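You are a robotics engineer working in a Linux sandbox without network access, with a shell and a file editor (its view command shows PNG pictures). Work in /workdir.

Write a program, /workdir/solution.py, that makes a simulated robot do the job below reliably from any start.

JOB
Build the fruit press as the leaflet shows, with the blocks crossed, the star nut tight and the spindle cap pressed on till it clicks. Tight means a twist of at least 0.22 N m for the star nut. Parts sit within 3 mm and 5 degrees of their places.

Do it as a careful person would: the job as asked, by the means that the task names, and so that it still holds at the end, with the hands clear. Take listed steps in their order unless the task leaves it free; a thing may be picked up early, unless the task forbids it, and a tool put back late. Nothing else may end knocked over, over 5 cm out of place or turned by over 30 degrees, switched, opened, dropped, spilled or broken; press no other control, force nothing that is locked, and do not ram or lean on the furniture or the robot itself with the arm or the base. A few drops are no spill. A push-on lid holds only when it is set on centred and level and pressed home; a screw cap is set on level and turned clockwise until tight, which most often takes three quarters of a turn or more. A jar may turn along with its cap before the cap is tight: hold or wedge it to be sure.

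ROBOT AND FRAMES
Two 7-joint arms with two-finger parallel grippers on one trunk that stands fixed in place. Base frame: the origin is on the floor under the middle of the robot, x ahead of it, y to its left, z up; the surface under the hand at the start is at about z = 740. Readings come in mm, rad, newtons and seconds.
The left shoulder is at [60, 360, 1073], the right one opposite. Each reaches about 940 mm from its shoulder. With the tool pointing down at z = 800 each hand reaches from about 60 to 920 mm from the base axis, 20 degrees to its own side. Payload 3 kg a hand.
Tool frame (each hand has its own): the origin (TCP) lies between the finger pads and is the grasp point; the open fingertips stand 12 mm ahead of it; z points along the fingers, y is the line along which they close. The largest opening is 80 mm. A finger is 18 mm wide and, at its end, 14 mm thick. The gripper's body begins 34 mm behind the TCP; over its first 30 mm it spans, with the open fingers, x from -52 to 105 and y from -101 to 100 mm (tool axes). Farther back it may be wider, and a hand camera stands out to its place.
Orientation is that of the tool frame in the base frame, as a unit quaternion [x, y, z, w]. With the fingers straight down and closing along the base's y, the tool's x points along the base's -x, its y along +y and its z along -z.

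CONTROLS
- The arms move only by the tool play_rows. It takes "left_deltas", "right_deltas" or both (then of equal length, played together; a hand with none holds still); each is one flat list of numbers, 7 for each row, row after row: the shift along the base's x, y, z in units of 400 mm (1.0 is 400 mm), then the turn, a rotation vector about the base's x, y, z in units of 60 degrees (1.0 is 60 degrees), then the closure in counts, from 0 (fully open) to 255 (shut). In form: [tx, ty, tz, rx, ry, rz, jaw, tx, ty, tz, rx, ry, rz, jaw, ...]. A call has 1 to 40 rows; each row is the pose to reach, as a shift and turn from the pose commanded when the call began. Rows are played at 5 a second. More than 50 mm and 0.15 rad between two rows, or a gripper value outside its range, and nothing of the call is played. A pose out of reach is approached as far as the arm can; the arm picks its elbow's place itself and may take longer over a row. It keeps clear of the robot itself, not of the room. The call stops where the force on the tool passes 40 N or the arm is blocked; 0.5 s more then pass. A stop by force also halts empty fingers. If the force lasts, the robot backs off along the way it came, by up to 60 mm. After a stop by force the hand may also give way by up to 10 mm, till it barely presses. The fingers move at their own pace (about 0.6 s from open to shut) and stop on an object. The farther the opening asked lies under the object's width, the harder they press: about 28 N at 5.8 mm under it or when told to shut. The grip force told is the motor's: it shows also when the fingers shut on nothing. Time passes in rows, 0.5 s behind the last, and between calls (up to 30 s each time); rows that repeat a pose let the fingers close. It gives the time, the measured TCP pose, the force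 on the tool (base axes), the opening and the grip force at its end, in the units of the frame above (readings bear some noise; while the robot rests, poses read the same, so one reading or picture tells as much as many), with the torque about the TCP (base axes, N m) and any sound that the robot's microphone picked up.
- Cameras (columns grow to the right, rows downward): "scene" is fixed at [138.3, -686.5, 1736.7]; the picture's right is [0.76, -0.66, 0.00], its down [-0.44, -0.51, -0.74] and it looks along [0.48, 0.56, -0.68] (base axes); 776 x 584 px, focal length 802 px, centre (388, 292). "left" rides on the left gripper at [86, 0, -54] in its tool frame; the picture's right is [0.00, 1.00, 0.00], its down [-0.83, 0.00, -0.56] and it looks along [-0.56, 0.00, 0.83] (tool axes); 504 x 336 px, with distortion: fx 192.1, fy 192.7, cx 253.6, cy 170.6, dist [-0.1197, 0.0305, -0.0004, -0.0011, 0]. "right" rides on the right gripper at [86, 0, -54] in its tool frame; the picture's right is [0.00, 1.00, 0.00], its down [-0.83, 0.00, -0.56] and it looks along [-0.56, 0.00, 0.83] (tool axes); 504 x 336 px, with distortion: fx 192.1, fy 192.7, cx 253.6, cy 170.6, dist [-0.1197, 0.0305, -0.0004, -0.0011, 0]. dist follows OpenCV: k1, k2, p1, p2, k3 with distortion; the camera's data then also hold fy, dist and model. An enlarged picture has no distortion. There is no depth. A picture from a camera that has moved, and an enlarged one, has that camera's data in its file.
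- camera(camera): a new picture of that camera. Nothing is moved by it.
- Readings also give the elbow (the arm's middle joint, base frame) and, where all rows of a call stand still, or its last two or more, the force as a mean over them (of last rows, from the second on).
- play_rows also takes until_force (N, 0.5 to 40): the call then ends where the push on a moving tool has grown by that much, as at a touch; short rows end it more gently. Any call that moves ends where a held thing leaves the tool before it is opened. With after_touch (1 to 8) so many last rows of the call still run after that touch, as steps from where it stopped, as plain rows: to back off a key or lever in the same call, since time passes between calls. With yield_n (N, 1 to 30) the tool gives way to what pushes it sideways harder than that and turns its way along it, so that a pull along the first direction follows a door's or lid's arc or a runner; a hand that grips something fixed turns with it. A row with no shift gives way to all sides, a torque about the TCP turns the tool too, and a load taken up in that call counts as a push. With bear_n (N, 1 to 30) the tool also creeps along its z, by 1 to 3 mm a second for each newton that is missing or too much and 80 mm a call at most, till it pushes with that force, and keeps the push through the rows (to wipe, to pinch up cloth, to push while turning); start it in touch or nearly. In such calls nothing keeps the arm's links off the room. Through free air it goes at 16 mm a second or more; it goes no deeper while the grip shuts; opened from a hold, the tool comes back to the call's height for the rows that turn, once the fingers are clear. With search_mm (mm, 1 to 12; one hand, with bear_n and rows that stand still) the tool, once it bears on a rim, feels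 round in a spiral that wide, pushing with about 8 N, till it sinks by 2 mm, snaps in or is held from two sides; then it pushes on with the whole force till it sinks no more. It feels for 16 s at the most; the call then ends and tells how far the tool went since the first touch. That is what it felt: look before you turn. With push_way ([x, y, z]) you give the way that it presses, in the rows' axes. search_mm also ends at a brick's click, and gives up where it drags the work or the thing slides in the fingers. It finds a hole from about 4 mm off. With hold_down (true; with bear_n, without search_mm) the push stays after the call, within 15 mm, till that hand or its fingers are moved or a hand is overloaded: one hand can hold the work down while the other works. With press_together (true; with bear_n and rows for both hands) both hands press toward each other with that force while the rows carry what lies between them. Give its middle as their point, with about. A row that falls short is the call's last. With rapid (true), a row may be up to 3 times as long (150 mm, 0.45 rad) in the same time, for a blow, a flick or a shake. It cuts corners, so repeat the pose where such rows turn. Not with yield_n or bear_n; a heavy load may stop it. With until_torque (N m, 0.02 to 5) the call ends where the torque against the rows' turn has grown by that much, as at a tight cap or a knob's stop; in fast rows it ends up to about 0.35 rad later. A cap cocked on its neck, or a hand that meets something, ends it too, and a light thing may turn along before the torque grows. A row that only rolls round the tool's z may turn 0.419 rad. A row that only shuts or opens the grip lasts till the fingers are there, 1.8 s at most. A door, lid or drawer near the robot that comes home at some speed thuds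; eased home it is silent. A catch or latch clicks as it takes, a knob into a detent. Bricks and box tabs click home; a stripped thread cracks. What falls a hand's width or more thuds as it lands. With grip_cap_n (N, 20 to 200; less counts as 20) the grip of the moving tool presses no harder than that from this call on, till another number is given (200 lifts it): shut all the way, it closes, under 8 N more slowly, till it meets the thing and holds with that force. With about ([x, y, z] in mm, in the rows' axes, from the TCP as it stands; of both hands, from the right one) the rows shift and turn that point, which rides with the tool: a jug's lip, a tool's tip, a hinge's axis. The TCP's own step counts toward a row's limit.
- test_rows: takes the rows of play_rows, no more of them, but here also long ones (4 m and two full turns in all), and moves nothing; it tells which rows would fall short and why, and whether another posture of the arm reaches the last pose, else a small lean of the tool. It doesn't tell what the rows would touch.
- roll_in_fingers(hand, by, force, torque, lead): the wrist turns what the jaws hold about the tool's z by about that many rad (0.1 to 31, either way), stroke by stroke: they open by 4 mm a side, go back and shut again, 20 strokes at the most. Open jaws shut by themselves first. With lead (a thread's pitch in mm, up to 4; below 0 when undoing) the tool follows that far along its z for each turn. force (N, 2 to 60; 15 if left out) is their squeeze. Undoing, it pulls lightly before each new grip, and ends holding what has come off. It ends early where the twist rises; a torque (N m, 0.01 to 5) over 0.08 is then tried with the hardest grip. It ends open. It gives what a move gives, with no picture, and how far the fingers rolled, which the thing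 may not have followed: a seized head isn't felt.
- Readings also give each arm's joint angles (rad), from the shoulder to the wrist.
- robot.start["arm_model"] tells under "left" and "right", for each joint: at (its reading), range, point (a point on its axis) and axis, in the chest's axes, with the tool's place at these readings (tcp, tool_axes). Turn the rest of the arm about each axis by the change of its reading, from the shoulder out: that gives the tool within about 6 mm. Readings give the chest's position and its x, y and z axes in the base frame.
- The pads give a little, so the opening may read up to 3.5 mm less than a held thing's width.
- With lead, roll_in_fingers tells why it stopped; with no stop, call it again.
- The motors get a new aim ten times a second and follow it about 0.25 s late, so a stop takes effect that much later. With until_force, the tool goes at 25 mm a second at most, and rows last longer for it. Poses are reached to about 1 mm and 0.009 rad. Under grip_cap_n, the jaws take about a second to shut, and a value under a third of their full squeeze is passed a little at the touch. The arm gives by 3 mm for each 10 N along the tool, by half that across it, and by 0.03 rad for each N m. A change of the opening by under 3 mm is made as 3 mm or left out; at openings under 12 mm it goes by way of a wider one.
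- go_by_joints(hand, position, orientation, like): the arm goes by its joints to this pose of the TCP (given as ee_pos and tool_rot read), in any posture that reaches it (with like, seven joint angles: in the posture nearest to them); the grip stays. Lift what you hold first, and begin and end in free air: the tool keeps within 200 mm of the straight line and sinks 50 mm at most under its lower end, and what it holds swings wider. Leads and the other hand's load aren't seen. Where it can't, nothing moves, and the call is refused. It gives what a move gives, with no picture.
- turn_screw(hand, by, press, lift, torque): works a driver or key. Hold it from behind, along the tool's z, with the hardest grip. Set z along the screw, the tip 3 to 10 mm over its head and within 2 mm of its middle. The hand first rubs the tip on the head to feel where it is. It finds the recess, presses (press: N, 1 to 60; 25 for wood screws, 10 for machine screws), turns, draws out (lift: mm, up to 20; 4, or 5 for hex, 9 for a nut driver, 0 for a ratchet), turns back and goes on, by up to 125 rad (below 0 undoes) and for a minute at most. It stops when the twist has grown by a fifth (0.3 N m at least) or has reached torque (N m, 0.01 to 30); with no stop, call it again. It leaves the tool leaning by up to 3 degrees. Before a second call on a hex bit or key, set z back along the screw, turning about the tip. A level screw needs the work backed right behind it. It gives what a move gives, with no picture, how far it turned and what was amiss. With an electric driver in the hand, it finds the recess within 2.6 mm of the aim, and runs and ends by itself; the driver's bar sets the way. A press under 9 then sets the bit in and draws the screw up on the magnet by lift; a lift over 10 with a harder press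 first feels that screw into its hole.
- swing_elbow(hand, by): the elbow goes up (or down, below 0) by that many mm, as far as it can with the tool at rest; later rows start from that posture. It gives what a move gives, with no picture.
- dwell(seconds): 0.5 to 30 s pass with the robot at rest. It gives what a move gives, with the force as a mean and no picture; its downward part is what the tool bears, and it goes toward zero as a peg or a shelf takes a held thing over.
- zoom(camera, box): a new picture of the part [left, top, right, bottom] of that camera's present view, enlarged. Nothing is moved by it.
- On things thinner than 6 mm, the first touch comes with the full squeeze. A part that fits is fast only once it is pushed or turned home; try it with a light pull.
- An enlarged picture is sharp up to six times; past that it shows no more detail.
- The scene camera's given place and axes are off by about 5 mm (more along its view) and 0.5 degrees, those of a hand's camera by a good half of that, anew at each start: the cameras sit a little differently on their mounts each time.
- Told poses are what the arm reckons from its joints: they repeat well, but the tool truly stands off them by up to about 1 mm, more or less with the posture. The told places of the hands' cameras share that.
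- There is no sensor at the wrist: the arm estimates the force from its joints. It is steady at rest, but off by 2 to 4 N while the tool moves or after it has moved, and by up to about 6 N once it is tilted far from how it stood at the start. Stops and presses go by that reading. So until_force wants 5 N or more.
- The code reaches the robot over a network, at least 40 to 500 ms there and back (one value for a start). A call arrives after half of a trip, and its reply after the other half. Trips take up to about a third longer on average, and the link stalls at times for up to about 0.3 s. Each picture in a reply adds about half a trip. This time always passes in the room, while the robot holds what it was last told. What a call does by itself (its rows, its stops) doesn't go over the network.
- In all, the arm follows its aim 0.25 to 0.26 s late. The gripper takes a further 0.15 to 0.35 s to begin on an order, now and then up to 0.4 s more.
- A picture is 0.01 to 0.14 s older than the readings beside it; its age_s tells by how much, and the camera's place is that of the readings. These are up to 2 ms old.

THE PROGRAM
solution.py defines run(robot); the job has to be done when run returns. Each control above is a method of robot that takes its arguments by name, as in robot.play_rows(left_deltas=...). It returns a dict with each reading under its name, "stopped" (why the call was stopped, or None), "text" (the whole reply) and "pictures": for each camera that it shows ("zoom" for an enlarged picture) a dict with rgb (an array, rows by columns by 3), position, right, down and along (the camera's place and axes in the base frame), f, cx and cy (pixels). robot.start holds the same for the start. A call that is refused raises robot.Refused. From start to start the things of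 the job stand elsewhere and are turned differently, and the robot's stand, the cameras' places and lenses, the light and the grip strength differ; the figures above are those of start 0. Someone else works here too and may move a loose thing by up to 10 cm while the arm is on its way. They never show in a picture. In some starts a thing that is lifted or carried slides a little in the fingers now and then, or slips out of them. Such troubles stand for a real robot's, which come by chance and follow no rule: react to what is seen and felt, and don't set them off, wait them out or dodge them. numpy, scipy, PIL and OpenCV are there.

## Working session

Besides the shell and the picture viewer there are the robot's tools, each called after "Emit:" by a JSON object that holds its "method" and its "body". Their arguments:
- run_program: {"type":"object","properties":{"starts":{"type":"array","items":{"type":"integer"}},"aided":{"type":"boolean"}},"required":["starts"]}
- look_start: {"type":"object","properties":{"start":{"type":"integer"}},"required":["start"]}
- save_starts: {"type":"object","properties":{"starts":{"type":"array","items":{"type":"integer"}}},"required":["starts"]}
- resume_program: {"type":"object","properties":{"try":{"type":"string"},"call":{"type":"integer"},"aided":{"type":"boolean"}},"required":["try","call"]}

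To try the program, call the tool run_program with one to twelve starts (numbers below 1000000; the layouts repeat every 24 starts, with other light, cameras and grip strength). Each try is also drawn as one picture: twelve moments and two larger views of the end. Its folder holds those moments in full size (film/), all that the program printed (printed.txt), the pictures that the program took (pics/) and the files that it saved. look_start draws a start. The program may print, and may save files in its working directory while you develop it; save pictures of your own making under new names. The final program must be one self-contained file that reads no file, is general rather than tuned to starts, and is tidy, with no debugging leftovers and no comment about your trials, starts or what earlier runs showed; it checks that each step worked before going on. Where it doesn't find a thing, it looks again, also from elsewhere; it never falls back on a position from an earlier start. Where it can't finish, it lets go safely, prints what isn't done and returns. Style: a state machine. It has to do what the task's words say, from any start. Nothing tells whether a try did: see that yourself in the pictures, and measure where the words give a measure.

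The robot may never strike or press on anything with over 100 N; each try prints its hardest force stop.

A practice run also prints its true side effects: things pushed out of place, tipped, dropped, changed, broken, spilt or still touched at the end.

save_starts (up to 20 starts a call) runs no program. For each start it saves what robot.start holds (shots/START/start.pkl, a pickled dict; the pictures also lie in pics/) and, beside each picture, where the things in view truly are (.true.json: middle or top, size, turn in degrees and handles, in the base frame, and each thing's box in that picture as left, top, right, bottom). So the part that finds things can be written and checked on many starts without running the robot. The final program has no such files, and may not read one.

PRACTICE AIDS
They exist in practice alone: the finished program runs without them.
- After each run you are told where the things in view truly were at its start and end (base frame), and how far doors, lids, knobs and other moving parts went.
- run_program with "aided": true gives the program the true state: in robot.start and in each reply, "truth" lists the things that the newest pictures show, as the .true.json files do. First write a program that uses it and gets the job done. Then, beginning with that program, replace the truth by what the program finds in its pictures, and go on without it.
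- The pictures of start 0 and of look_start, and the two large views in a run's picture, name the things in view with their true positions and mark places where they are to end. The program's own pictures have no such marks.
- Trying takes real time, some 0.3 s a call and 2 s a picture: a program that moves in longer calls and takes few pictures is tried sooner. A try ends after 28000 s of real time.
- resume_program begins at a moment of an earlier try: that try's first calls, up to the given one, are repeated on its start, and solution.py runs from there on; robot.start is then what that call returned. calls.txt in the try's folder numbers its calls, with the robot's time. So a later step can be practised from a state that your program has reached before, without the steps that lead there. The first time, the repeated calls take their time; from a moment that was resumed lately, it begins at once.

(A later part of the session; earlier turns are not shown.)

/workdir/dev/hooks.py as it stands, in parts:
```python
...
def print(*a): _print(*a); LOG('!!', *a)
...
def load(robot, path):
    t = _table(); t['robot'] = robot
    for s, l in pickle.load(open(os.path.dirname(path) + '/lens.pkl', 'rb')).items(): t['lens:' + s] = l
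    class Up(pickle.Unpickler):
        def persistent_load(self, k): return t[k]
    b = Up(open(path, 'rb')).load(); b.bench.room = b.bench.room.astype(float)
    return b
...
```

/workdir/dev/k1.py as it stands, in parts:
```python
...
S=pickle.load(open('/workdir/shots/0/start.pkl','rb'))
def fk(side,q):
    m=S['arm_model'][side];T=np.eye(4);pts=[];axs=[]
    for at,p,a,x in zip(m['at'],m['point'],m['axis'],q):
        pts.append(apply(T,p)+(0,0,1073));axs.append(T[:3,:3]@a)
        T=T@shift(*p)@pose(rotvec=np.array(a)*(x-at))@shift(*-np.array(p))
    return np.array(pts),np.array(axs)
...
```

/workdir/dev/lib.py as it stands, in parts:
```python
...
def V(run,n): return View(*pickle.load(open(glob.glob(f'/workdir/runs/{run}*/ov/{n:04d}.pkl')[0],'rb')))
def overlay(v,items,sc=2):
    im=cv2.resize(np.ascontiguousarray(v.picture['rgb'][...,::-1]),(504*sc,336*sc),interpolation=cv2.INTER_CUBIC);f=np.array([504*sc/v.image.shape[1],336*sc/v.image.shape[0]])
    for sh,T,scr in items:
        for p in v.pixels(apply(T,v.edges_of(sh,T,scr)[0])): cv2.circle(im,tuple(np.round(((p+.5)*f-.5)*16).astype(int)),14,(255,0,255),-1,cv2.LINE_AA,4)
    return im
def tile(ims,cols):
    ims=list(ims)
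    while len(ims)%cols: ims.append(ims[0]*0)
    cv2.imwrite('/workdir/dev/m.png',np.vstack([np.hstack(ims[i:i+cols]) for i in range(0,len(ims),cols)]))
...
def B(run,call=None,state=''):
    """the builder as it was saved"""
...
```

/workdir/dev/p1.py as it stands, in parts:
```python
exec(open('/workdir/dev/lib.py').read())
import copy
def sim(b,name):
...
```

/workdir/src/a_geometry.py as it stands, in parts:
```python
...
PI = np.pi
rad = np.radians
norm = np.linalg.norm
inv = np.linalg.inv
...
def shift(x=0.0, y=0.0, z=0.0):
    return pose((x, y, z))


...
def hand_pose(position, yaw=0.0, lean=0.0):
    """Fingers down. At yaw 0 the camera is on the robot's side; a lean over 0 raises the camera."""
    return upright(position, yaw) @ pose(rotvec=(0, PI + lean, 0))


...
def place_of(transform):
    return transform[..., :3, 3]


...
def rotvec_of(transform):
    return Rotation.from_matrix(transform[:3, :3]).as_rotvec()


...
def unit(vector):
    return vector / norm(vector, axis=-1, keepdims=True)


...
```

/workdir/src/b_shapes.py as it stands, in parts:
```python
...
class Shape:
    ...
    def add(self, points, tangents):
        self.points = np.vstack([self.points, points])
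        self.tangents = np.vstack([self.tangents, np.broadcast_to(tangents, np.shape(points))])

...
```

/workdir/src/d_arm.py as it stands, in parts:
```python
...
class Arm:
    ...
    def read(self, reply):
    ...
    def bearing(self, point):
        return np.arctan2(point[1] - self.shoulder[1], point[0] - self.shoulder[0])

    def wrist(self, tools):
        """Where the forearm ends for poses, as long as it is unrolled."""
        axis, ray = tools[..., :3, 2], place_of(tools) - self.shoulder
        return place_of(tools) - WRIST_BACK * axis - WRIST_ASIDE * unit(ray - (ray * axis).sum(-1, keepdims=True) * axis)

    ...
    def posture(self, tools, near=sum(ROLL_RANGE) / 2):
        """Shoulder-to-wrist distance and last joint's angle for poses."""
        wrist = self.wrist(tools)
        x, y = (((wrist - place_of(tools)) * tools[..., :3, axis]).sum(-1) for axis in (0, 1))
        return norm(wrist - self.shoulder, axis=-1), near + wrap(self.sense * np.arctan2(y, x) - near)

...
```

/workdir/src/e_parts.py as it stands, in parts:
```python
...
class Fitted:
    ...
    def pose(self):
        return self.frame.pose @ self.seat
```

```bash
cd /workdir; export OMP_NUM_THREADS=1 OPENBLAS_NUM_THREADS=1; mkdir -p bak; cp -r src bak/src_023; (python dev/p1.py 023 > /tmp/p_a.txt &) ; sed 's/^import copy/import copy,inspect\nsrc=open("\/workdir\/src\/g_plan.py").read().replace(", rz=span(rad(60), rad(4))","").replace("span(48, 12)","span(36, 12)");exec(src)/' dev/p1.py > /tmp/p2.py; python /tmp/p2.py 023 > /tmp/p_b.txt; sleep 10; paste -d'\n' <(paste - - < /tmp/p_a.txt) <(paste - - < /tmp/p_b.txt) | sed 's/START 023_start//; s/\.[0-9]\([ )]\)/\1/g; s/\t/ /' | cut -c1-330
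```

```text
24 (746 89 742 y-82) (626 89 742 y-82) 0.2s []    frL1:0.5->(626 89 742 y-82) drR0:0 haR0:2 haR12:0.5->(660 -240 742 y-150) haR0:3 L0:0 L0:0 L0:0 L0:0 L0:0 L0:0 L0:0 L0:0 L0:0 L0:1 blR0:1 blR0:1 waL2:0 stL6:1.5->(640 360 750 y90) stL2:0 spL2:0.3
24 (746 89 742 y-82) (626 89 742 y-82) 0.1s []    frL1:0.5->(626 89 742 y-82) drR0:0 haR0:2 haR12:0.5->(660 -240 742 y-150) haR0:3 L0:0 L0:0 L0:0 L0:0 L0:0 L0:0 L0:0 L0:0 L0:0 L0:1 blR0:1 blR0:1 waL2:0 stL6:1.5->(640 360 750 y90) stL2:0 spL2:0.3
25 (741 119 742 y-65) (611 95 742 y-81) 0.2s []    frL0:0.5->(611 95 742 y-81) drR0:0 haR0:2 haR12:0.5->(660 -240 742 y-150) haR0:2 L0:0 L0:0 L0:0 L0:0 L0:0 L0:0 L0:0 L0:0 L0:1 L0:1 blR0:1 blR0:0 waL2:0 stL5:1.0->(620 460 750 y150) stL2:0 spL3:1.2
25 (741 119 742 y-65) (631 107 742 y-65) 0.1s []    frL0:0.5->(631 107 742 y-65) drR0:0 haR0:2 haR12:0.9->(660 -220 742 y60) haL0:2 L0:0 L0:0 L0:0 L0:0 L0:0 L0:0 L0:0 L0:0 L0:1 L0:2 blR0:1 blR0:0 waL2:0 stL5:0.9->(640 380 750 y120) stL2:0 spL3:1.2
26 (745 -21 742 y-101) (625 -33 742 y-101) 0.2s []    frR2:0.5->(625 -33 742 y-101) drR0:0 haR0:2 haR12:0.6->(660 -380 742 y-150) haR0:2 R0:0 L0:0 L0:0 L0:0 L0:0 L0:0 L0:0 L0:0 L0:0 L0:1 blR0:1 blR0:0 waL4:0 stL2:0 spL2:0.3
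26 (745 -21 742 y-101) (625 -33 742 y-101) 0.1s []    frR2:0.5->(625 -33 742 y-101) drR0:0 haR0:2 haR12:0.6->(660 -380 742 y-150) haR0:2 R0:0 L0:0 L0:0 L0:0 L0:0 L0:0 L0:0 L0:0 L0:0 L0:1 blR0:1 blR0:0 waL4:0 stL2:0 spL2:0.3
27 (733 -53 742 y-91) (633 -41 742 y-99) 0.2s []    waL2:0.6->(640 180 750 y-15) frR2:0.5->(633 -41 742 y-99) drR0:0 haR0:2 haR12:0.5->(660 -380 742 y-150) haR0:2 L0:0 L0:0 L0:0 L0:0 L0:0 L0:0 L0:0 L0:1 L0:1 L0:2 blR0:1 blR0:0 waL2:0 stL3:0 spR2:0.3
27 (733 -53 742 y-91) (623 -29 742 y-91) 0.1s []    waL2:0.6->(640 180 750 y-15) frR2:0.5->(623 -29 742 y-91) drR0:0 haR0:2 haR12:0.5->(660 -380 742 y-150) haR0:2 L0:0 L0:0 L0:0 L0:0 L0:0 L0:0 L0:0 L0:0 L0:1 L0:3 blR0:1 blR0:0 waL2:0 stL3:0 spR2:0.3
28 (731 107 742 y-92) (631 59 742 y-92) 0.2s []    frL2:0.5->(631 59 742 y-92) drR0:0 haR0:2 haR12:0.5->(660 -240 742 y-150) haR0:2 L0:0 L0:0 L0:0 L0:0 L0:0 L0:0 L0:0 L0:1 L0:1 L0:2 blR0:1 blR0:1 waL4:0 stL2:0 spL3:0.8
28 (731 107 742 y-92) (631 71 742 y-92) 0.1s []    frL2:0.5->(631 71 742 y-92) drR0:0 haR0:2 haR12:0.5->(660 -240 742 y-150) haR0:2 L0:0 L0:0 L0:0 L0:0 L0:0 L0:0 L0:0 L0:1 L0:1 L0:2 blR0:1 blR0:1 waL4:0 stL2:0 spL3:0.8
29 (748 -30 742 y-94) (638 -42 742 y-102) 0.2s []    frR2:0.5->(638 -42 742 y-102) drR0:0 haR0:2 haR12:0.6->(660 -380 742 y-150) haR0:2 L0:0 L0:0 L0:0 L0:0 L0:0 L0:0 L0:1 L0:1 L0:1 L0:1 blR0:1 blR0:0 waL2:0 stL2:0 spL2:0.3
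29 (748 -30 742 y-94) (638 -42 742 y-94) 0.1s []    frR2:0.5->(638 -42 742 y-94) drR0:0 haR0:2 haR12:0.6->(660 -380 742 y-150) haR0:2 L0:0 L0:0 L0:0 L0:0 L0:0 L0:0 L0:0 L0:0 L0:1 L0:2 blR0:1 blR0:0 waL2:0 stL2:0 spL2:0.3
30 (756 177 742 y-74) (646 153 742 y-78) 0.2s []    spL2:0.7->(660 500 750 y135) frL1:0.5->(646 153 742 y-78) drR0:0 haR0:2 haR12:0.5->(660 -160 742 y90) haL0:2 L0:0 L0:0 L0:0 L0:0 L0:0 L0:0 L0:0 L0:1 L0:1 L0:1 blR0:1 blL0:0 waL2:0 stL2:0 spL2:0.3
30 (756 177 742 y-74) (646 153 742 y-74) 0.1s []    spL2:0.7->(660 500 750 y135) frL1:0.5->(646 153 742 y-74) drR0:0 haR0:2 haR12:0.5->(660 -160 742 y90) haL0:2 L0:0 L0:0 L0:0 L0:0 L0:0 L0:0 L0:0 L0:0 L0:1 L0:3 blR0:1 blL0:0 waL2:0 stL2:0 spL2:0.3
31 (738 59 742 y-90) (628 35 742 y-94) 0.2s []    frL2:0.5->(628 35 742 y-94) drR0:0 haR0:2 haR12:0.5->(660 -260 742 y-150) haR0:2 L0:0 L0:0 L0:0 L0:0 L0:0 L0:0 L0:0 L0:1 L0:1 L0:2 blR0:2 blR0:0 waL2:0 stL7:1.7->(640 280 750 y90) stL2:0 spL2:0.3
31 (738 59 742 y-90) (628 59 742 y-90) 0.1s []    frL2:0.5->(628 59 742 y-90) drR0:0 haR0:2 haR12:0.5->(660 -260 742 y-150) haR0:2 L0:0 L0:0 L0:0 L0:0 L0:0 L0:0 L0:0 L0:0 L0:1 L0:1 blR0:1 blR0:0 waL2:0 stL7:1.7->(640 280 750 y60) stL2:0 spL2:0.3
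32 (754 51 742 y-77) (624 51 742 y-89) 0.2s []    frL2:0.5->(624 51 742 y-89) drR0:0 haR0:2 haR12:0.5->(660 -280 742 y-150) haR0:2 L0:0 L0:0 L0:0 L0:0 L0:0 L0:0 L0:0 L0:0 L0:1 L0:1 blR0:0 blR0:0 waL2:0 stL3:0 spL3:1.1
32 (754 51 742 y-77) (634 39 742 y-77) 0.1s []    frL2:0.5->(634 39 742 y-77) drR0:0 haR0:2 haR12:0.5->(660 -280 742 y-150) haR0:2 L0:0 L0:0 L0:0 L0:0 L0:0 L0:0 L0:0 L0:0 L0:2 L0:0.8->(620 280 750 y30) R0:0 blR0:0 blR0:0 waL2:0 stL3:0 spL3:1.1
33 (732 -43 742 y-92) (632 -43 742 y-100) 0.2s []    spL1:0.8->(640 180 750 y60) frR2:0.5->(632 -43 742 y-100) drR0:0 haR0:2 haR12:0.5->(660 -380 742 y-150) haR0:2 L0:0 L0:0 L0:0 L0:0 L0:0 L0:0 L0:0 L0:1 L0:2 L0:2 blR0:0 blR0:0 waL3:0 stL6:2.2->(640 240 750 y150) stL2:0 spL2:0.3
33 (732 -43 742 y-92) (622 -31 742 y-92) 0.1s []    spL1:0.8->(640 180 750 y60) frR2:0.5->(622 -31 742 y-92) drR0:0 haR0:2 haR12:0.5->(660 -380 742 y-150) haR0:2 L0:0 L0:0 L0:0 L0:0 L0:0 L0:0 L0:0 L0:0 L0:1 L0:4 blR0:0 blR0:0 waL3:0 stL6:2.2->(640 240 750 y150) stL2:0 spL2:0.3
34 (748 16 742 y-96) (648 4 742 y-96) 0.2s []    stL2:0.6->(620 220 750 y120) frL2:0.5->(648 4 742 y-96) drR0:0 haR0:2 haR12:0.6->(660 -320 742 y-150) haR0:2 L0:0 L0:0 L0:0 L0:0 L0:0 L0:0 L0:0 L0:1 L0:1 L0:2 blR0:1 blR0:0 waL2:0 stL2:0 spL2:0.3
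34 (748 16 742 y-96) (648 4 742 y-96) 0.1s []    stL2:0.6->(620 220 750 y120) frL2:0.5->(648 4 742 y-96) drR0:0 haR0:2 haR12:0.6->(660 -320 742 y-150) haR0:2 L0:0 L0:0 L0:0 L0:0 L0:0 L0:0 L0:0 L0:1 L0:1 L0:2 blR0:1 blR0:0 waL2:0 stL2:0 spL2:0.3
35 (749 43 742 y-95) (609 55 742 y-87) 0.2s []    frL2:0.5->(609 55 742 y-87) drR0:0 haR0:2 haR12:0.5->(680 -280 742 y-150) haR0:2 L0:0 L0:0 L0:0 L0:0 L0:0 L0:0 L0:0 L0:0 L0:0 L0:1 blR0:1 blR0:0 waL3:0 stL5:1.4->(620 320 750 y150) stL2:0 spL2:0.3
35 (749 43 742 y-95) (609 31 742 y-95) 0.1s []    frL2:0.5->(609 31 742 y-95) drR0:0 haR0:2 haR12:0.5->(680 -280 742 y-150) haR0:2 L0:0 L0:0 L0:0 L0:0 L0:0 L0:0 L0:0 L0:1 L0:1 L0:2 blR0:1 blR0:0 waL3:0 stL5:1.4->(620 320 750 y150) stL2:0 spL2:0.3
```

```bash
cd /workdir; cat dev/k1.py; python - <<'E'
import pickle,numpy as np
np.set_printoptions(suppress=True,precision=2,linewidth=200)
s=pickle.load(open('/workdir/shots/0/start.pkl','rb'));m=s['arm_model']['left']
print({k:np.array(v) for k,v in m.items() if k in('at','range')});print(np.array(m['range']))
p=pickle.load(open('/workdir/dev/post.pkl','rb'));print(type(p),len(p),p[0])
E
```

```text
exec(open('/workdir/dev/lib.py').read())
S=pickle.load(open('/workdir/shots/0/start.pkl','rb'))
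def fk(side,q):
    m=S['arm_model'][side];T=np.eye(4);pts=[];axs=[]
    for at,p,a,x in zip(m['at'],m['point'],m['axis'],q):
        pts.append(apply(T,p)+(0,0,1073));axs.append(T[:3,:3]@a)
        T=T@shift(*p)@pose(rotvec=np.array(a)*(x-at))@shift(*-np.array(p))
    return np.array(pts),np.array(axs)
if __name__=='__main__':
  rows=[]
  for d in sorted(glob.glob('/workdir/runs/023_*')):
    for f in sorted(glob.glob(d+'/st/0*_[iv][ne][sr]*.pkl')):
        n=os.path.basename(f);b=B(os.path.basename(d)+'/',int(n[:4]),n[5:-4]);a=b.job.arm;q=a.reply[a.side+'_joint angles']
        rows.append((d[-2:],n,b.job.thing.kind.name,a.side,a.tool,q,b.bench.frame.pose))
  pickle.dump(rows,open('/workdir/dev/post.pkl','wb'))
{'at': array([-0.22, -0.41,  0.05,  2.55,  0.02,  0.99, -0.2 ]), 'range': array([[-2.86,  2.86],
       [-1.73,  1.73],
       [-2.86,  2.86],
       [ 0.1 ,  3.04],
       [-2.86,  2.86],
       [-0.58,  3.12],
       [-3.65,  2.08]])}
[[-2.86  2.86]
 [-1.73  1.73]
 [-2.86  2.86]
 [ 0.1   3.04]
 [-2.86  2.86]
 [-0.58  3.12]
 [-3.65  2.08]]
<class 'list'> 382 ('24', '0060_insert.pkl', 'drain plate', 'right', array([[   0.56,   -0.7 ,    0.43,  795.84],
       [  -0.55,   -0.71,   -0.44, -110.14],
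       [   0.62,    0.01,   -0.79,  791.06],
       [   0.  ,    0.  ,    0.  ,    1.  ]]), [0.538, 1.049, -0.175, 1.265, -0.731, 0.749, -1.372], array([[  0.07,   1.  ,   0.  , 625.03],
       [ -1.  ,   0.07,   0.  ,  91.01],
       [  0.  ,  -0.  ,   1.  , 739.94],
       [  0.  ,   0.  ,   0.  ,   1.  ]]))
```

```bash
cd /workdir; cat > dev/k2.py <<'E'
exec(open('/workdir/dev/k1.py').read().split("if __name__")[0])
b=B('023_start24/',60,'insert');arms=b.arms
def fkT(side,q):
    m=S['arm_model'][side];T=np.eye(4)
    for at,p,a,x in zip(m['at'],m['point'],m['axis'],q): T=T@shift(*p)@pose(rotvec=np.array(a)*(x-at))@shift(*-np.array(p))
    T0=np.eye(4);T0[:3,:3]=np.array(m['tool_axes']).T;T0[:3,3]=m['tcp']
    return shift(0,0,1073)@T@T0
def ik(side,T,q0,w5=.3):
    def f(q):
        X=fkT(side,q);return np.r_[(place_of(X)-place_of(T))/30,10*rotvec_of(X@inv(T)),w5*q[4],.1*q[2]]
    r=least_squares(f,q0);return r.x,abs(r.fun[:6]).max()
def bend(a,T):
    w=a.wrist(T);d=norm(w-a.shoulder);line=unit(w-a.shoulder)
    at=np.arccos((392.8**2+d*d-326.6**2)/(2*392.8*d))
    return np.arccos(T[:3,2]@line)-at
if __name__=='__main__':
  R=pickle.load(open('/workdir/dev/post.pkl','rb'))
  e=np.array([(r[5][5],bend(arms[r[3]],r[4]),r[5][4]) for r in R]);print('q6 range',e[:,0].min(),e[:,0].max(),'q6-bend',np.percentile(e[:,0]-e[:,1],[0,5,50,95,100]))
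  a=arms['left']
  for pos in ((630,90,935),(640,300,757)):
    for lean in (40,50,62):
      out=[]
      for d in (0,20,40,60,90):
        T=hand_pose(pos,a.bearing(pos)+PI+rad(d),rad(lean))
        q=np.array([-.3,.3,0,2,0,.5,a.posture(T)[1]]);q,err=ik('left',T,q)
        out.append('d%d q5 %.1f q6 %.2f(%.2f) q7 %.1f(%.1f) Ez%.0f'%(d,q[4],q[5],bend(a,T),q[6],a.posture(T)[1],fk('left',q)[0][3][2]))
      print(pos,lean,' | '.join(out))
E
python dev/k2.py
```

```text
q6 range -0.367 1.792 q6-bend [-0.3  -0.22 -0.17  0.07  0.32]
(630, 90, 935) 40 d0 q5 0.0 q6 -0.23(-0.02) q7 -3.1(-3.1) Ez1343 | d20 q5 0.0 q6 -0.14(0.07) q7 -2.6(-2.6) Ez1329 | d40 q5 -0.0 q6 0.11(0.32) q7 -2.2(-2.2) Ez1302 | d60 q5 -0.0 q6 0.42(0.63) q7 -1.8(-1.8) Ez1283 | d90 q5 -0.1 q6 0.93(1.14) q7 -1.4(-1.4) Ez1269
(630, 90, 935) 50 d0 q5 0.0 q6 -0.51(-0.30) q7 -3.1(-3.1) Ez1330 | d20 q5 0.1 q6 -0.37(-0.16) q7 -2.5(-2.5) Ez1302 | d40 q5 0.0 q6 -0.04(0.18) q7 -2.0(-2.0) Ez1262 | d60 q5 0.0 q6 0.36(0.57) q7 -1.8(-1.7) Ez1237 | d90 q5 -0.1 q6 0.97(1.18) q7 -1.4(-1.4) Ez1232
(630, 90, 935) 62 d0 q5 0.0 q6 -0.83(-0.61) q7 -3.1(-3.1) Ez1305 | d20 q5 0.1 q6 -0.60(-0.39) q7 -2.3(-2.2) Ez1243 | d40 q5 0.0 q6 -0.15(0.06) q7 -1.8(-1.8) Ez1192 | d60 q5 -0.0 q6 0.33(0.54) q7 -1.6(-1.6) Ez1179 | d90 q5 -0.1 q6 1.03(1.24) q7 -1.3(-1.4) Ez1182
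(640, 300, 757) 40 d0 q5 0.0 q6 -0.65(-0.44) q7 -3.1(-3.1) Ez1239 | d20 q5 0.0 q6 -0.52(-0.31) q7 -2.5(-2.4) Ez1220 | d40 q5 0.0 q6 -0.23(-0.02) q7 -1.9(-1.9) Ez1198 | d60 q5 -0.0 q6 0.12(0.33) q7 -1.6(-1.6) Ez1195 | d90 q5 -0.0 q6 0.63(0.84) q7 -1.2(-1.2) Ez1200
(640, 300, 757) 50 d0 q5 0.0 q6 -0.90(-0.69) q7 -3.1(-3.1) Ez1209 | d20 q5 0.1 q6 -0.69(-0.48) q7 -2.2(-2.1) Ez1160 | d40 q5 0.0 q6 -0.29(-0.08) q7 -1.7(-1.7) Ez1137 | d60 q5 0.0 q6 0.13(0.34) q7 -1.5(-1.5) Ez1146 | d90 q5 -0.0 q6 0.73(0.94) q7 -1.1(-1.2) Ez1163
(640, 300, 757) 62 d0 q5 3.1 q6 0.80(-0.59) q7 -0.2(0.0) Ez1272 | d20 q5 0.1 q6 -0.75(-0.54) q7 -1.6(-1.5) Ez1022 | d40 q5 0.0 q6 -0.28(-0.07) q7 -1.4(-1.4) Ez1048 | d60 q5 0.0 q6 0.19(0.40) q7 -1.3(-1.3) Ez1082 | d90 q5 -0.0 q6 0.86(1.07) q7 -1.1(-1.1) Ez1114
```

```bash
cd /workdir; grep -n -E "== PICK.*(cap|nut)|fit #[0-9]+ (spindle|star)" runs/023_start27/log.txt | awk '/PICK.*cap/{c++} c==1' | cut -c1-130 | head -12;  grep -n -E "== PICK.*(nut)|fit #[0-9]+ (star)" runs/023_start25/log.txt | cut -c1-130 | head -6; grep -n -E "== PICK.*(cap)|fit #[0-9]+ (spindle)" runs/023_start26/log.txt | cut -c1-130 | head -8; python - <<'E'
import json,glob
for s in (3,1,2):
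  seen=set()
  for f in glob.glob(f'/workdir/shots/{s}/pics/*.true.json'):
    for t in json.load(open(f))['things']:
        if ('cap' in t['name'] or 'nut' in t['name'] or 'wash' in t['name']) and t['name'] not in seen: seen.add(t['name']);print(s,t)
E
```

```text
1117:== PICK #528 t1058 cpu167 spindle cap right grip 2 (544.4 235.1 742.0|-0.0 0.0 0.0) -> (-0.0 0.0 178.0|0.0 -0.0 60.0) cost 0.
1122:    fit #531 spindle 0.81/91 (546.5 230.1 744.2|0.0 -0.0 -0.0)
1123:    fit #531 spindle 0.82/91 (546.4 230.1 744.1|0.0 -0.0 0.0)
1124:    fit #531 spindle 0.81/91 (546.5 230.1 744.2|0.0 -0.0 -0.0)
1125:    fit #531 spindle 0.81/91 (546.5 230.1 744.2|0.0 -0.0 -0.0)
1128:    fit #533 spindle 0.71/91 (546.9 230.0 744.7|0.0 0.0 -0.0)
1131:    fit #535 spindle 0.69/91 (546.8 230.0 745.0|0.0 0.0 -0.0)
1149:    fit #542 spindle 0.74/50 (637.3 -40.7 949.1|0.1 0.2 -38.7) d [-0.2  0.2  0.5] [0.  0.1 0. ]
1150:    fit #542 spindle 0.74/50 (637.3 -40.8 949.2|0.0 0.2 -38.7) d [-0.2  0.2  0.5] [-0.  0.  0.]
1151:    fit #542 spindle 0.67/48 (639.4 -43.2 952.0|-6.9 -10.0 -38.6) d [ 1.8 -2.2  3.4] [ -3.1 -11.6  -0. ]
1152:    fit #542 spindle 0.64/50 (637.0 -40.3 949.3|4.3 6.3 -38.7) d [-0.5  0.7  0.6] [1.9 7.  0. ]
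1170:    fit #548 spindle 0.76/50 (636.2 -41.4 949.0|0.3 -0.1 -39.2) d [-0.3  0.3  0.4] [ 0. -0.  0.]
779:== PICK #403 t836 cpu143 star nut left grip 5 (546.1 393.8 742.0|-0.0 -0.0 41.0) -> (620.0 460.0 750.0|-0.0 -0.0 150.0) cost 1
782:    fit #406 star 0.42/233 (538.0 392.4 730.5|-0.0 -0.0 37.2)
783:    fit #406 star 0.42/233 (538.0 392.4 730.5|-0.0 -0.0 37.2)
784:    fit #406 star 0.42/233 (538.2 392.4 730.9|-0.0 -0.0 37.3)
785:    fit #406 star 0.35/234 (542.1 392.0 741.4|-0.0 -0.0 38.9)
798:== PICK #417 t875 cpu154 star nut left grip 5 (543.1 392.6 742.0|-0.0 -0.0 40.6) -> (620.0 340.0 750.0|-0.0 0.0 150.0) cost 1.
1031:== PICK #553 t1112 cpu180 spindle cap left grip 2 (672.7 164.7 750.0|0.0 -0.0 -0.0) -> (0.0 0.0 178.0|0.0 -0.0 135.0) cost 0.
1033:    fit #555 spindle 0.96/91 (670.9 163.0 750.6|0.0 0.0 -0.0)
1034:    fit #555 spindle 0.96/91 (670.9 163.0 750.6|0.0 0.0 -0.0)
1035:    fit #555 spindle 0.96/91 (670.9 163.0 750.6|0.0 0.0 -0.0)
1036:    fit #555 spindle 0.49/91 (668.0 162.0 742.6|0.0 -0.0 -0.0)
1038:    fit #557 spindle 0.89/91 (670.8 163.0 750.8|0.0 0.0 -0.0)
1040:    fit #559 spindle 0.96/91 (670.9 163.2 751.0|0.0 -0.0 -0.0)
1049:    fit #563 spindle 0.78/50 (626.4 -34.5 947.8|-0.1 -0.0 32.6) d [-0.1 -0.  -0. ] [ 0.1 -0.2  0. ]
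```

```bash
cd /workdir; cat > /tmp/v.py <<'E'
exec(open('/workdir/dev/lib.py').read())
tile([overlay(V(r,n),[],1) for r,n in (('023_start27',531),('023_start27',533),('023_start27',542),('023_start26',555),('023_start26',557),('023_start25',406))],3)
E
python /tmp/v.py
```

```text
(no output)
```

View /workdir/dev/m.png

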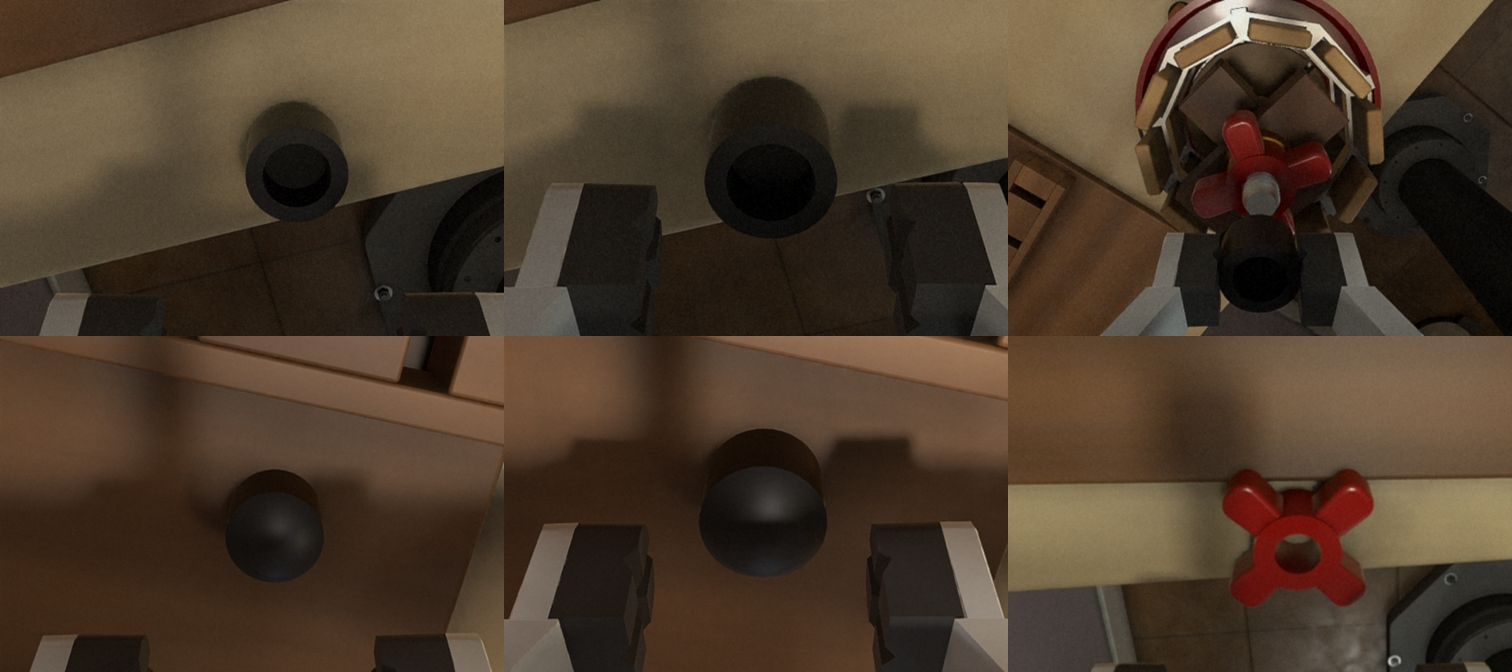

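```bash
cd /workdir; cat > dev/st1.py <<'E'
import re,glob,collections,numpy as np,sys
D=collections.defaultdict(list)
for d in sorted(glob.glob('/workdir/runs/'+sys.argv[1]+'*')):
    st=None;looks={};order=[]
    def flush():
        if st is None: return
        seq=collections.defaultdict(list)
        for k in order: seq[k[1]].append(k)
        for nm,ks in seq.items():
            for i,k in enumerate(ks[:3]):
                v=looks[k];held=st in('INSERT','SET_DOWN') and k[2]
                D[(st,nm,i,'kept' if held else '')].append((v[0] if held else max(v),d[-2:],k[0]))
    for l in open(d+'/log.txt'):
        m=re.match(r'== (\w+)',l)
        if m: flush();st=m.group(1);looks={};order=[]
        m=re.match(r'\s+fit #(\d+) (\w+) ([\d.]+)/(\d+)',l)
        if m:
            k=(int(m.group(1)),m.group(2),' d [' in l)
            if k not in looks: looks[k]=[];order.append(k)
            looks[k].append(float(m.group(3)))
    flush()
for k in sorted(D):
    v=sorted(D[k])
    if len(v)>3 and k[0] in sys.argv[2:]: print(k,len(v),'med %.2f'%v[len(v)//2][0],' '.join('%.2f@%s#%d'%x for x in v[:7 if len(v)>40 else 4]))
E
python dev/st1.py 023 PICK INSERT VERIFY TIGHTEN
```

```text
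('INSERT', 'block', 0, 'kept') 16 med 0.88 0.73@28#345 0.75@26#397 0.77@32#379 0.80@26#415
('INSERT', 'drain', 0, 'kept') 11 med 0.88 0.85@35#63 0.86@30#84 0.87@31#63 0.88@26#50
('INSERT', 'frame', 0, '') 201 med 0.95 0.87@26#397 0.87@31#348 0.88@35#426 0.89@27#578 0.89@32#313 0.90@24#395 0.91@24#356
('INSERT', 'frame', 1, '') 201 med 0.95 0.82@26#52 0.86@29#337 0.87@25#239 0.88@29#251 0.89@25#380 0.89@27#81 0.89@31#427
('INSERT', 'half', 0, 'kept') 27 med 0.77 0.36@29#211 0.39@29#199 0.72@35#84 0.73@24#82
('INSERT', 'spindle', 0, 'kept') 17 med 0.74 0.60@27#655 0.66@27#623 0.68@27#554 0.68@27#664
('INSERT', 'star', 0, 'kept') 7 med 0.81 0.75@26#453 0.77@28#404 0.77@31#425 0.81@27#429
('INSERT', 'stave', 0, 'kept') 115 med 0.89 0.38@29#379 0.47@30#359 0.48@29#367 0.51@29#354 0.58@30#369 0.62@30#348 0.66@30#473
('INSERT', 'stave', 1, 'kept') 12 med 0.85 0.18@29#356 0.30@30#361 0.39@29#381 0.40@29#369
('INSERT', 'washer', 0, 'kept') 8 med 0.95 0.89@25#396 0.92@26#433 0.93@24#395 0.94@32#417
('PICK', 'block', 0, '') 16 med 0.99 0.93@27#364 0.96@25#351 0.96@27#383 0.96@31#337
('PICK', 'block', 1, '') 16 med 0.97 0.86@25#372 0.87@25#353 0.89@31#339 0.92@27#366
('PICK', 'block', 2, '') 16 med 0.96 0.86@25#355 0.88@25#374 0.91@24#352 0.91@31#343
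('PICK', 'drain', 0, '') 26 med 0.89 0.85@35#55 0.86@24#54 0.86@28#54 0.87@29#73
('PICK', 'drain', 1, '') 24 med 0.86 0.84@27#73 0.84@29#113 0.85@26#43 0.85@29#75
('PICK', 'drain', 2, '') 15 med 0.84 0.80@35#59 0.81@29#123 0.81@29#131 0.82@26#45
('PICK', 'frame', 0, '') 30 med 0.97 0.93@25#26 0.95@24#26 0.95@30#46 0.95@33#214
('PICK', 'frame', 1, '') 30 med 0.97 0.92@25#28 0.95@24#28 0.95@30#48 0.95@33#205
('PICK', 'frame', 2, '') 30 med 0.94 0.91@31#30 0.92@25#30 0.92@33#47 0.92@33#182
('PICK', 'half', 0, '') 34 med 0.82 0.71@30#95 0.72@25#83 0.72@27#128 0.72@31#74
('PICK', 'half', 1, '') 34 med 0.78 0.69@26#143 0.70@26#101 0.71@29#191 0.72@24#112
('PICK', 'half', 2, '') 34 med 0.74 0.60@26#103 0.64@25#87 0.64@27#133 0.65@35#77
('PICK', 'spindle', 0, '') 12 med 0.91 0.75@27#647 0.78@27#569 0.82@27#531 0.82@27#608
('PICK', 'spindle', 1, '') 12 med 0.89 0.64@27#610 0.69@27#571 0.69@27#649 0.71@27#533
('PICK', 'spindle', 2, '') 12 med 0.87 0.65@27#612 0.66@27#574 0.67@27#651 0.69@27#535
('PICK', 'star', 0, '') 28 med 0.42 0.38@25#591 0.39@25#505 0.39@25#547 0.39@25#563
('PICK', 'star', 1, '') 11 med 0.81 0.74@35#420 0.76@27#422 0.77@34#30 0.79@31#401
('PICK', 'star', 2, '') 11 med 0.79 0.73@34#32 0.75@35#406 0.78@31#421 0.79@24#427
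('PICK', 'stave', 0, '') 111 med 0.98 0.54@34#182 0.64@30#409 0.64@32#237 0.67@30#337 0.70@35#263 0.77@32#174 0.82@34#240
('PICK', 'stave', 1, '') 111 med 0.95 0.42@34#184 0.49@30#339 0.50@30#411 0.57@35#265 0.64@32#176 0.69@34#173 0.71@25#289
('PICK', 'stave', 2, '') 110 med 0.75 0.23@34#187 0.52@30#414 0.58@34#154 0.60@32#156 0.61@32#199 0.62@32#285 0.63@25#251
('PICK', 'washer', 0, '') 9 med 0.95 0.86@26#425 0.90@28#376 0.91@24#384 0.95@27#402
('PICK', 'washer', 1, '') 9 med 0.96 0.92@27#29 0.93@26#427 0.95@28#378 0.96@31#382
('PICK', 'washer', 2, '') 9 med 0.96 0.87@26#429 0.94@35#388 0.95@27#31 0.96@25#392
('TIGHTEN', 'frame', 0, '') 66 med 0.94 0.82@24#446 0.88@35#523 0.90@31#514 0.91@27#439 0.91@31#467 0.91@31#476 0.91@31#485
('TIGHTEN', 'star', 0, '') 66 med 0.80 0.65@24#519 0.70@35#555 0.71@24#499 0.72@32#545 0.73@28#484 0.74@24#479 0.74@24#529
('VERIFY', 'block', 0, '') 16 med 0.90 0.82@27#399 0.83@26#404 0.84@25#367 0.87@24#363
('VERIFY', 'drain', 0, '') 11 med 0.85 0.82@35#70 0.83@28#69 0.84@26#57 0.84@27#86
('VERIFY', 'frame', 0, '') 174 med 0.94 0.86@24#381 0.87@35#381 0.88@25#348 0.88@31#71 0.88@32#406 0.89@26#384 0.89@26#422
('VERIFY', 'half', 0, '') 22 med 0.81 0.70@24#89 0.70@32#104 0.72@26#76 0.73@27#107
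('VERIFY', 'spindle', 0, '') 6 med 0.90 0.86@35#587 0.89@24#556 0.89@32#607 0.90@26#573
('VERIFY', 'star', 0, '') 7 med 0.85 0.82@26#460 0.82@28#411 0.83@35#436 0.85@32#442
('VERIFY', 'stave', 0, '') 104 med 0.88 0.53@30#335 0.64@34#342 0.67@25#206 0.70@34#237 0.72@25#307 0.74@35#239 0.75@29#342
('VERIFY', 'washer', 0, '') 8 med 0.94 0.88@35#399 0.89@25#403 0.92@24#403 0.93@32#424
```

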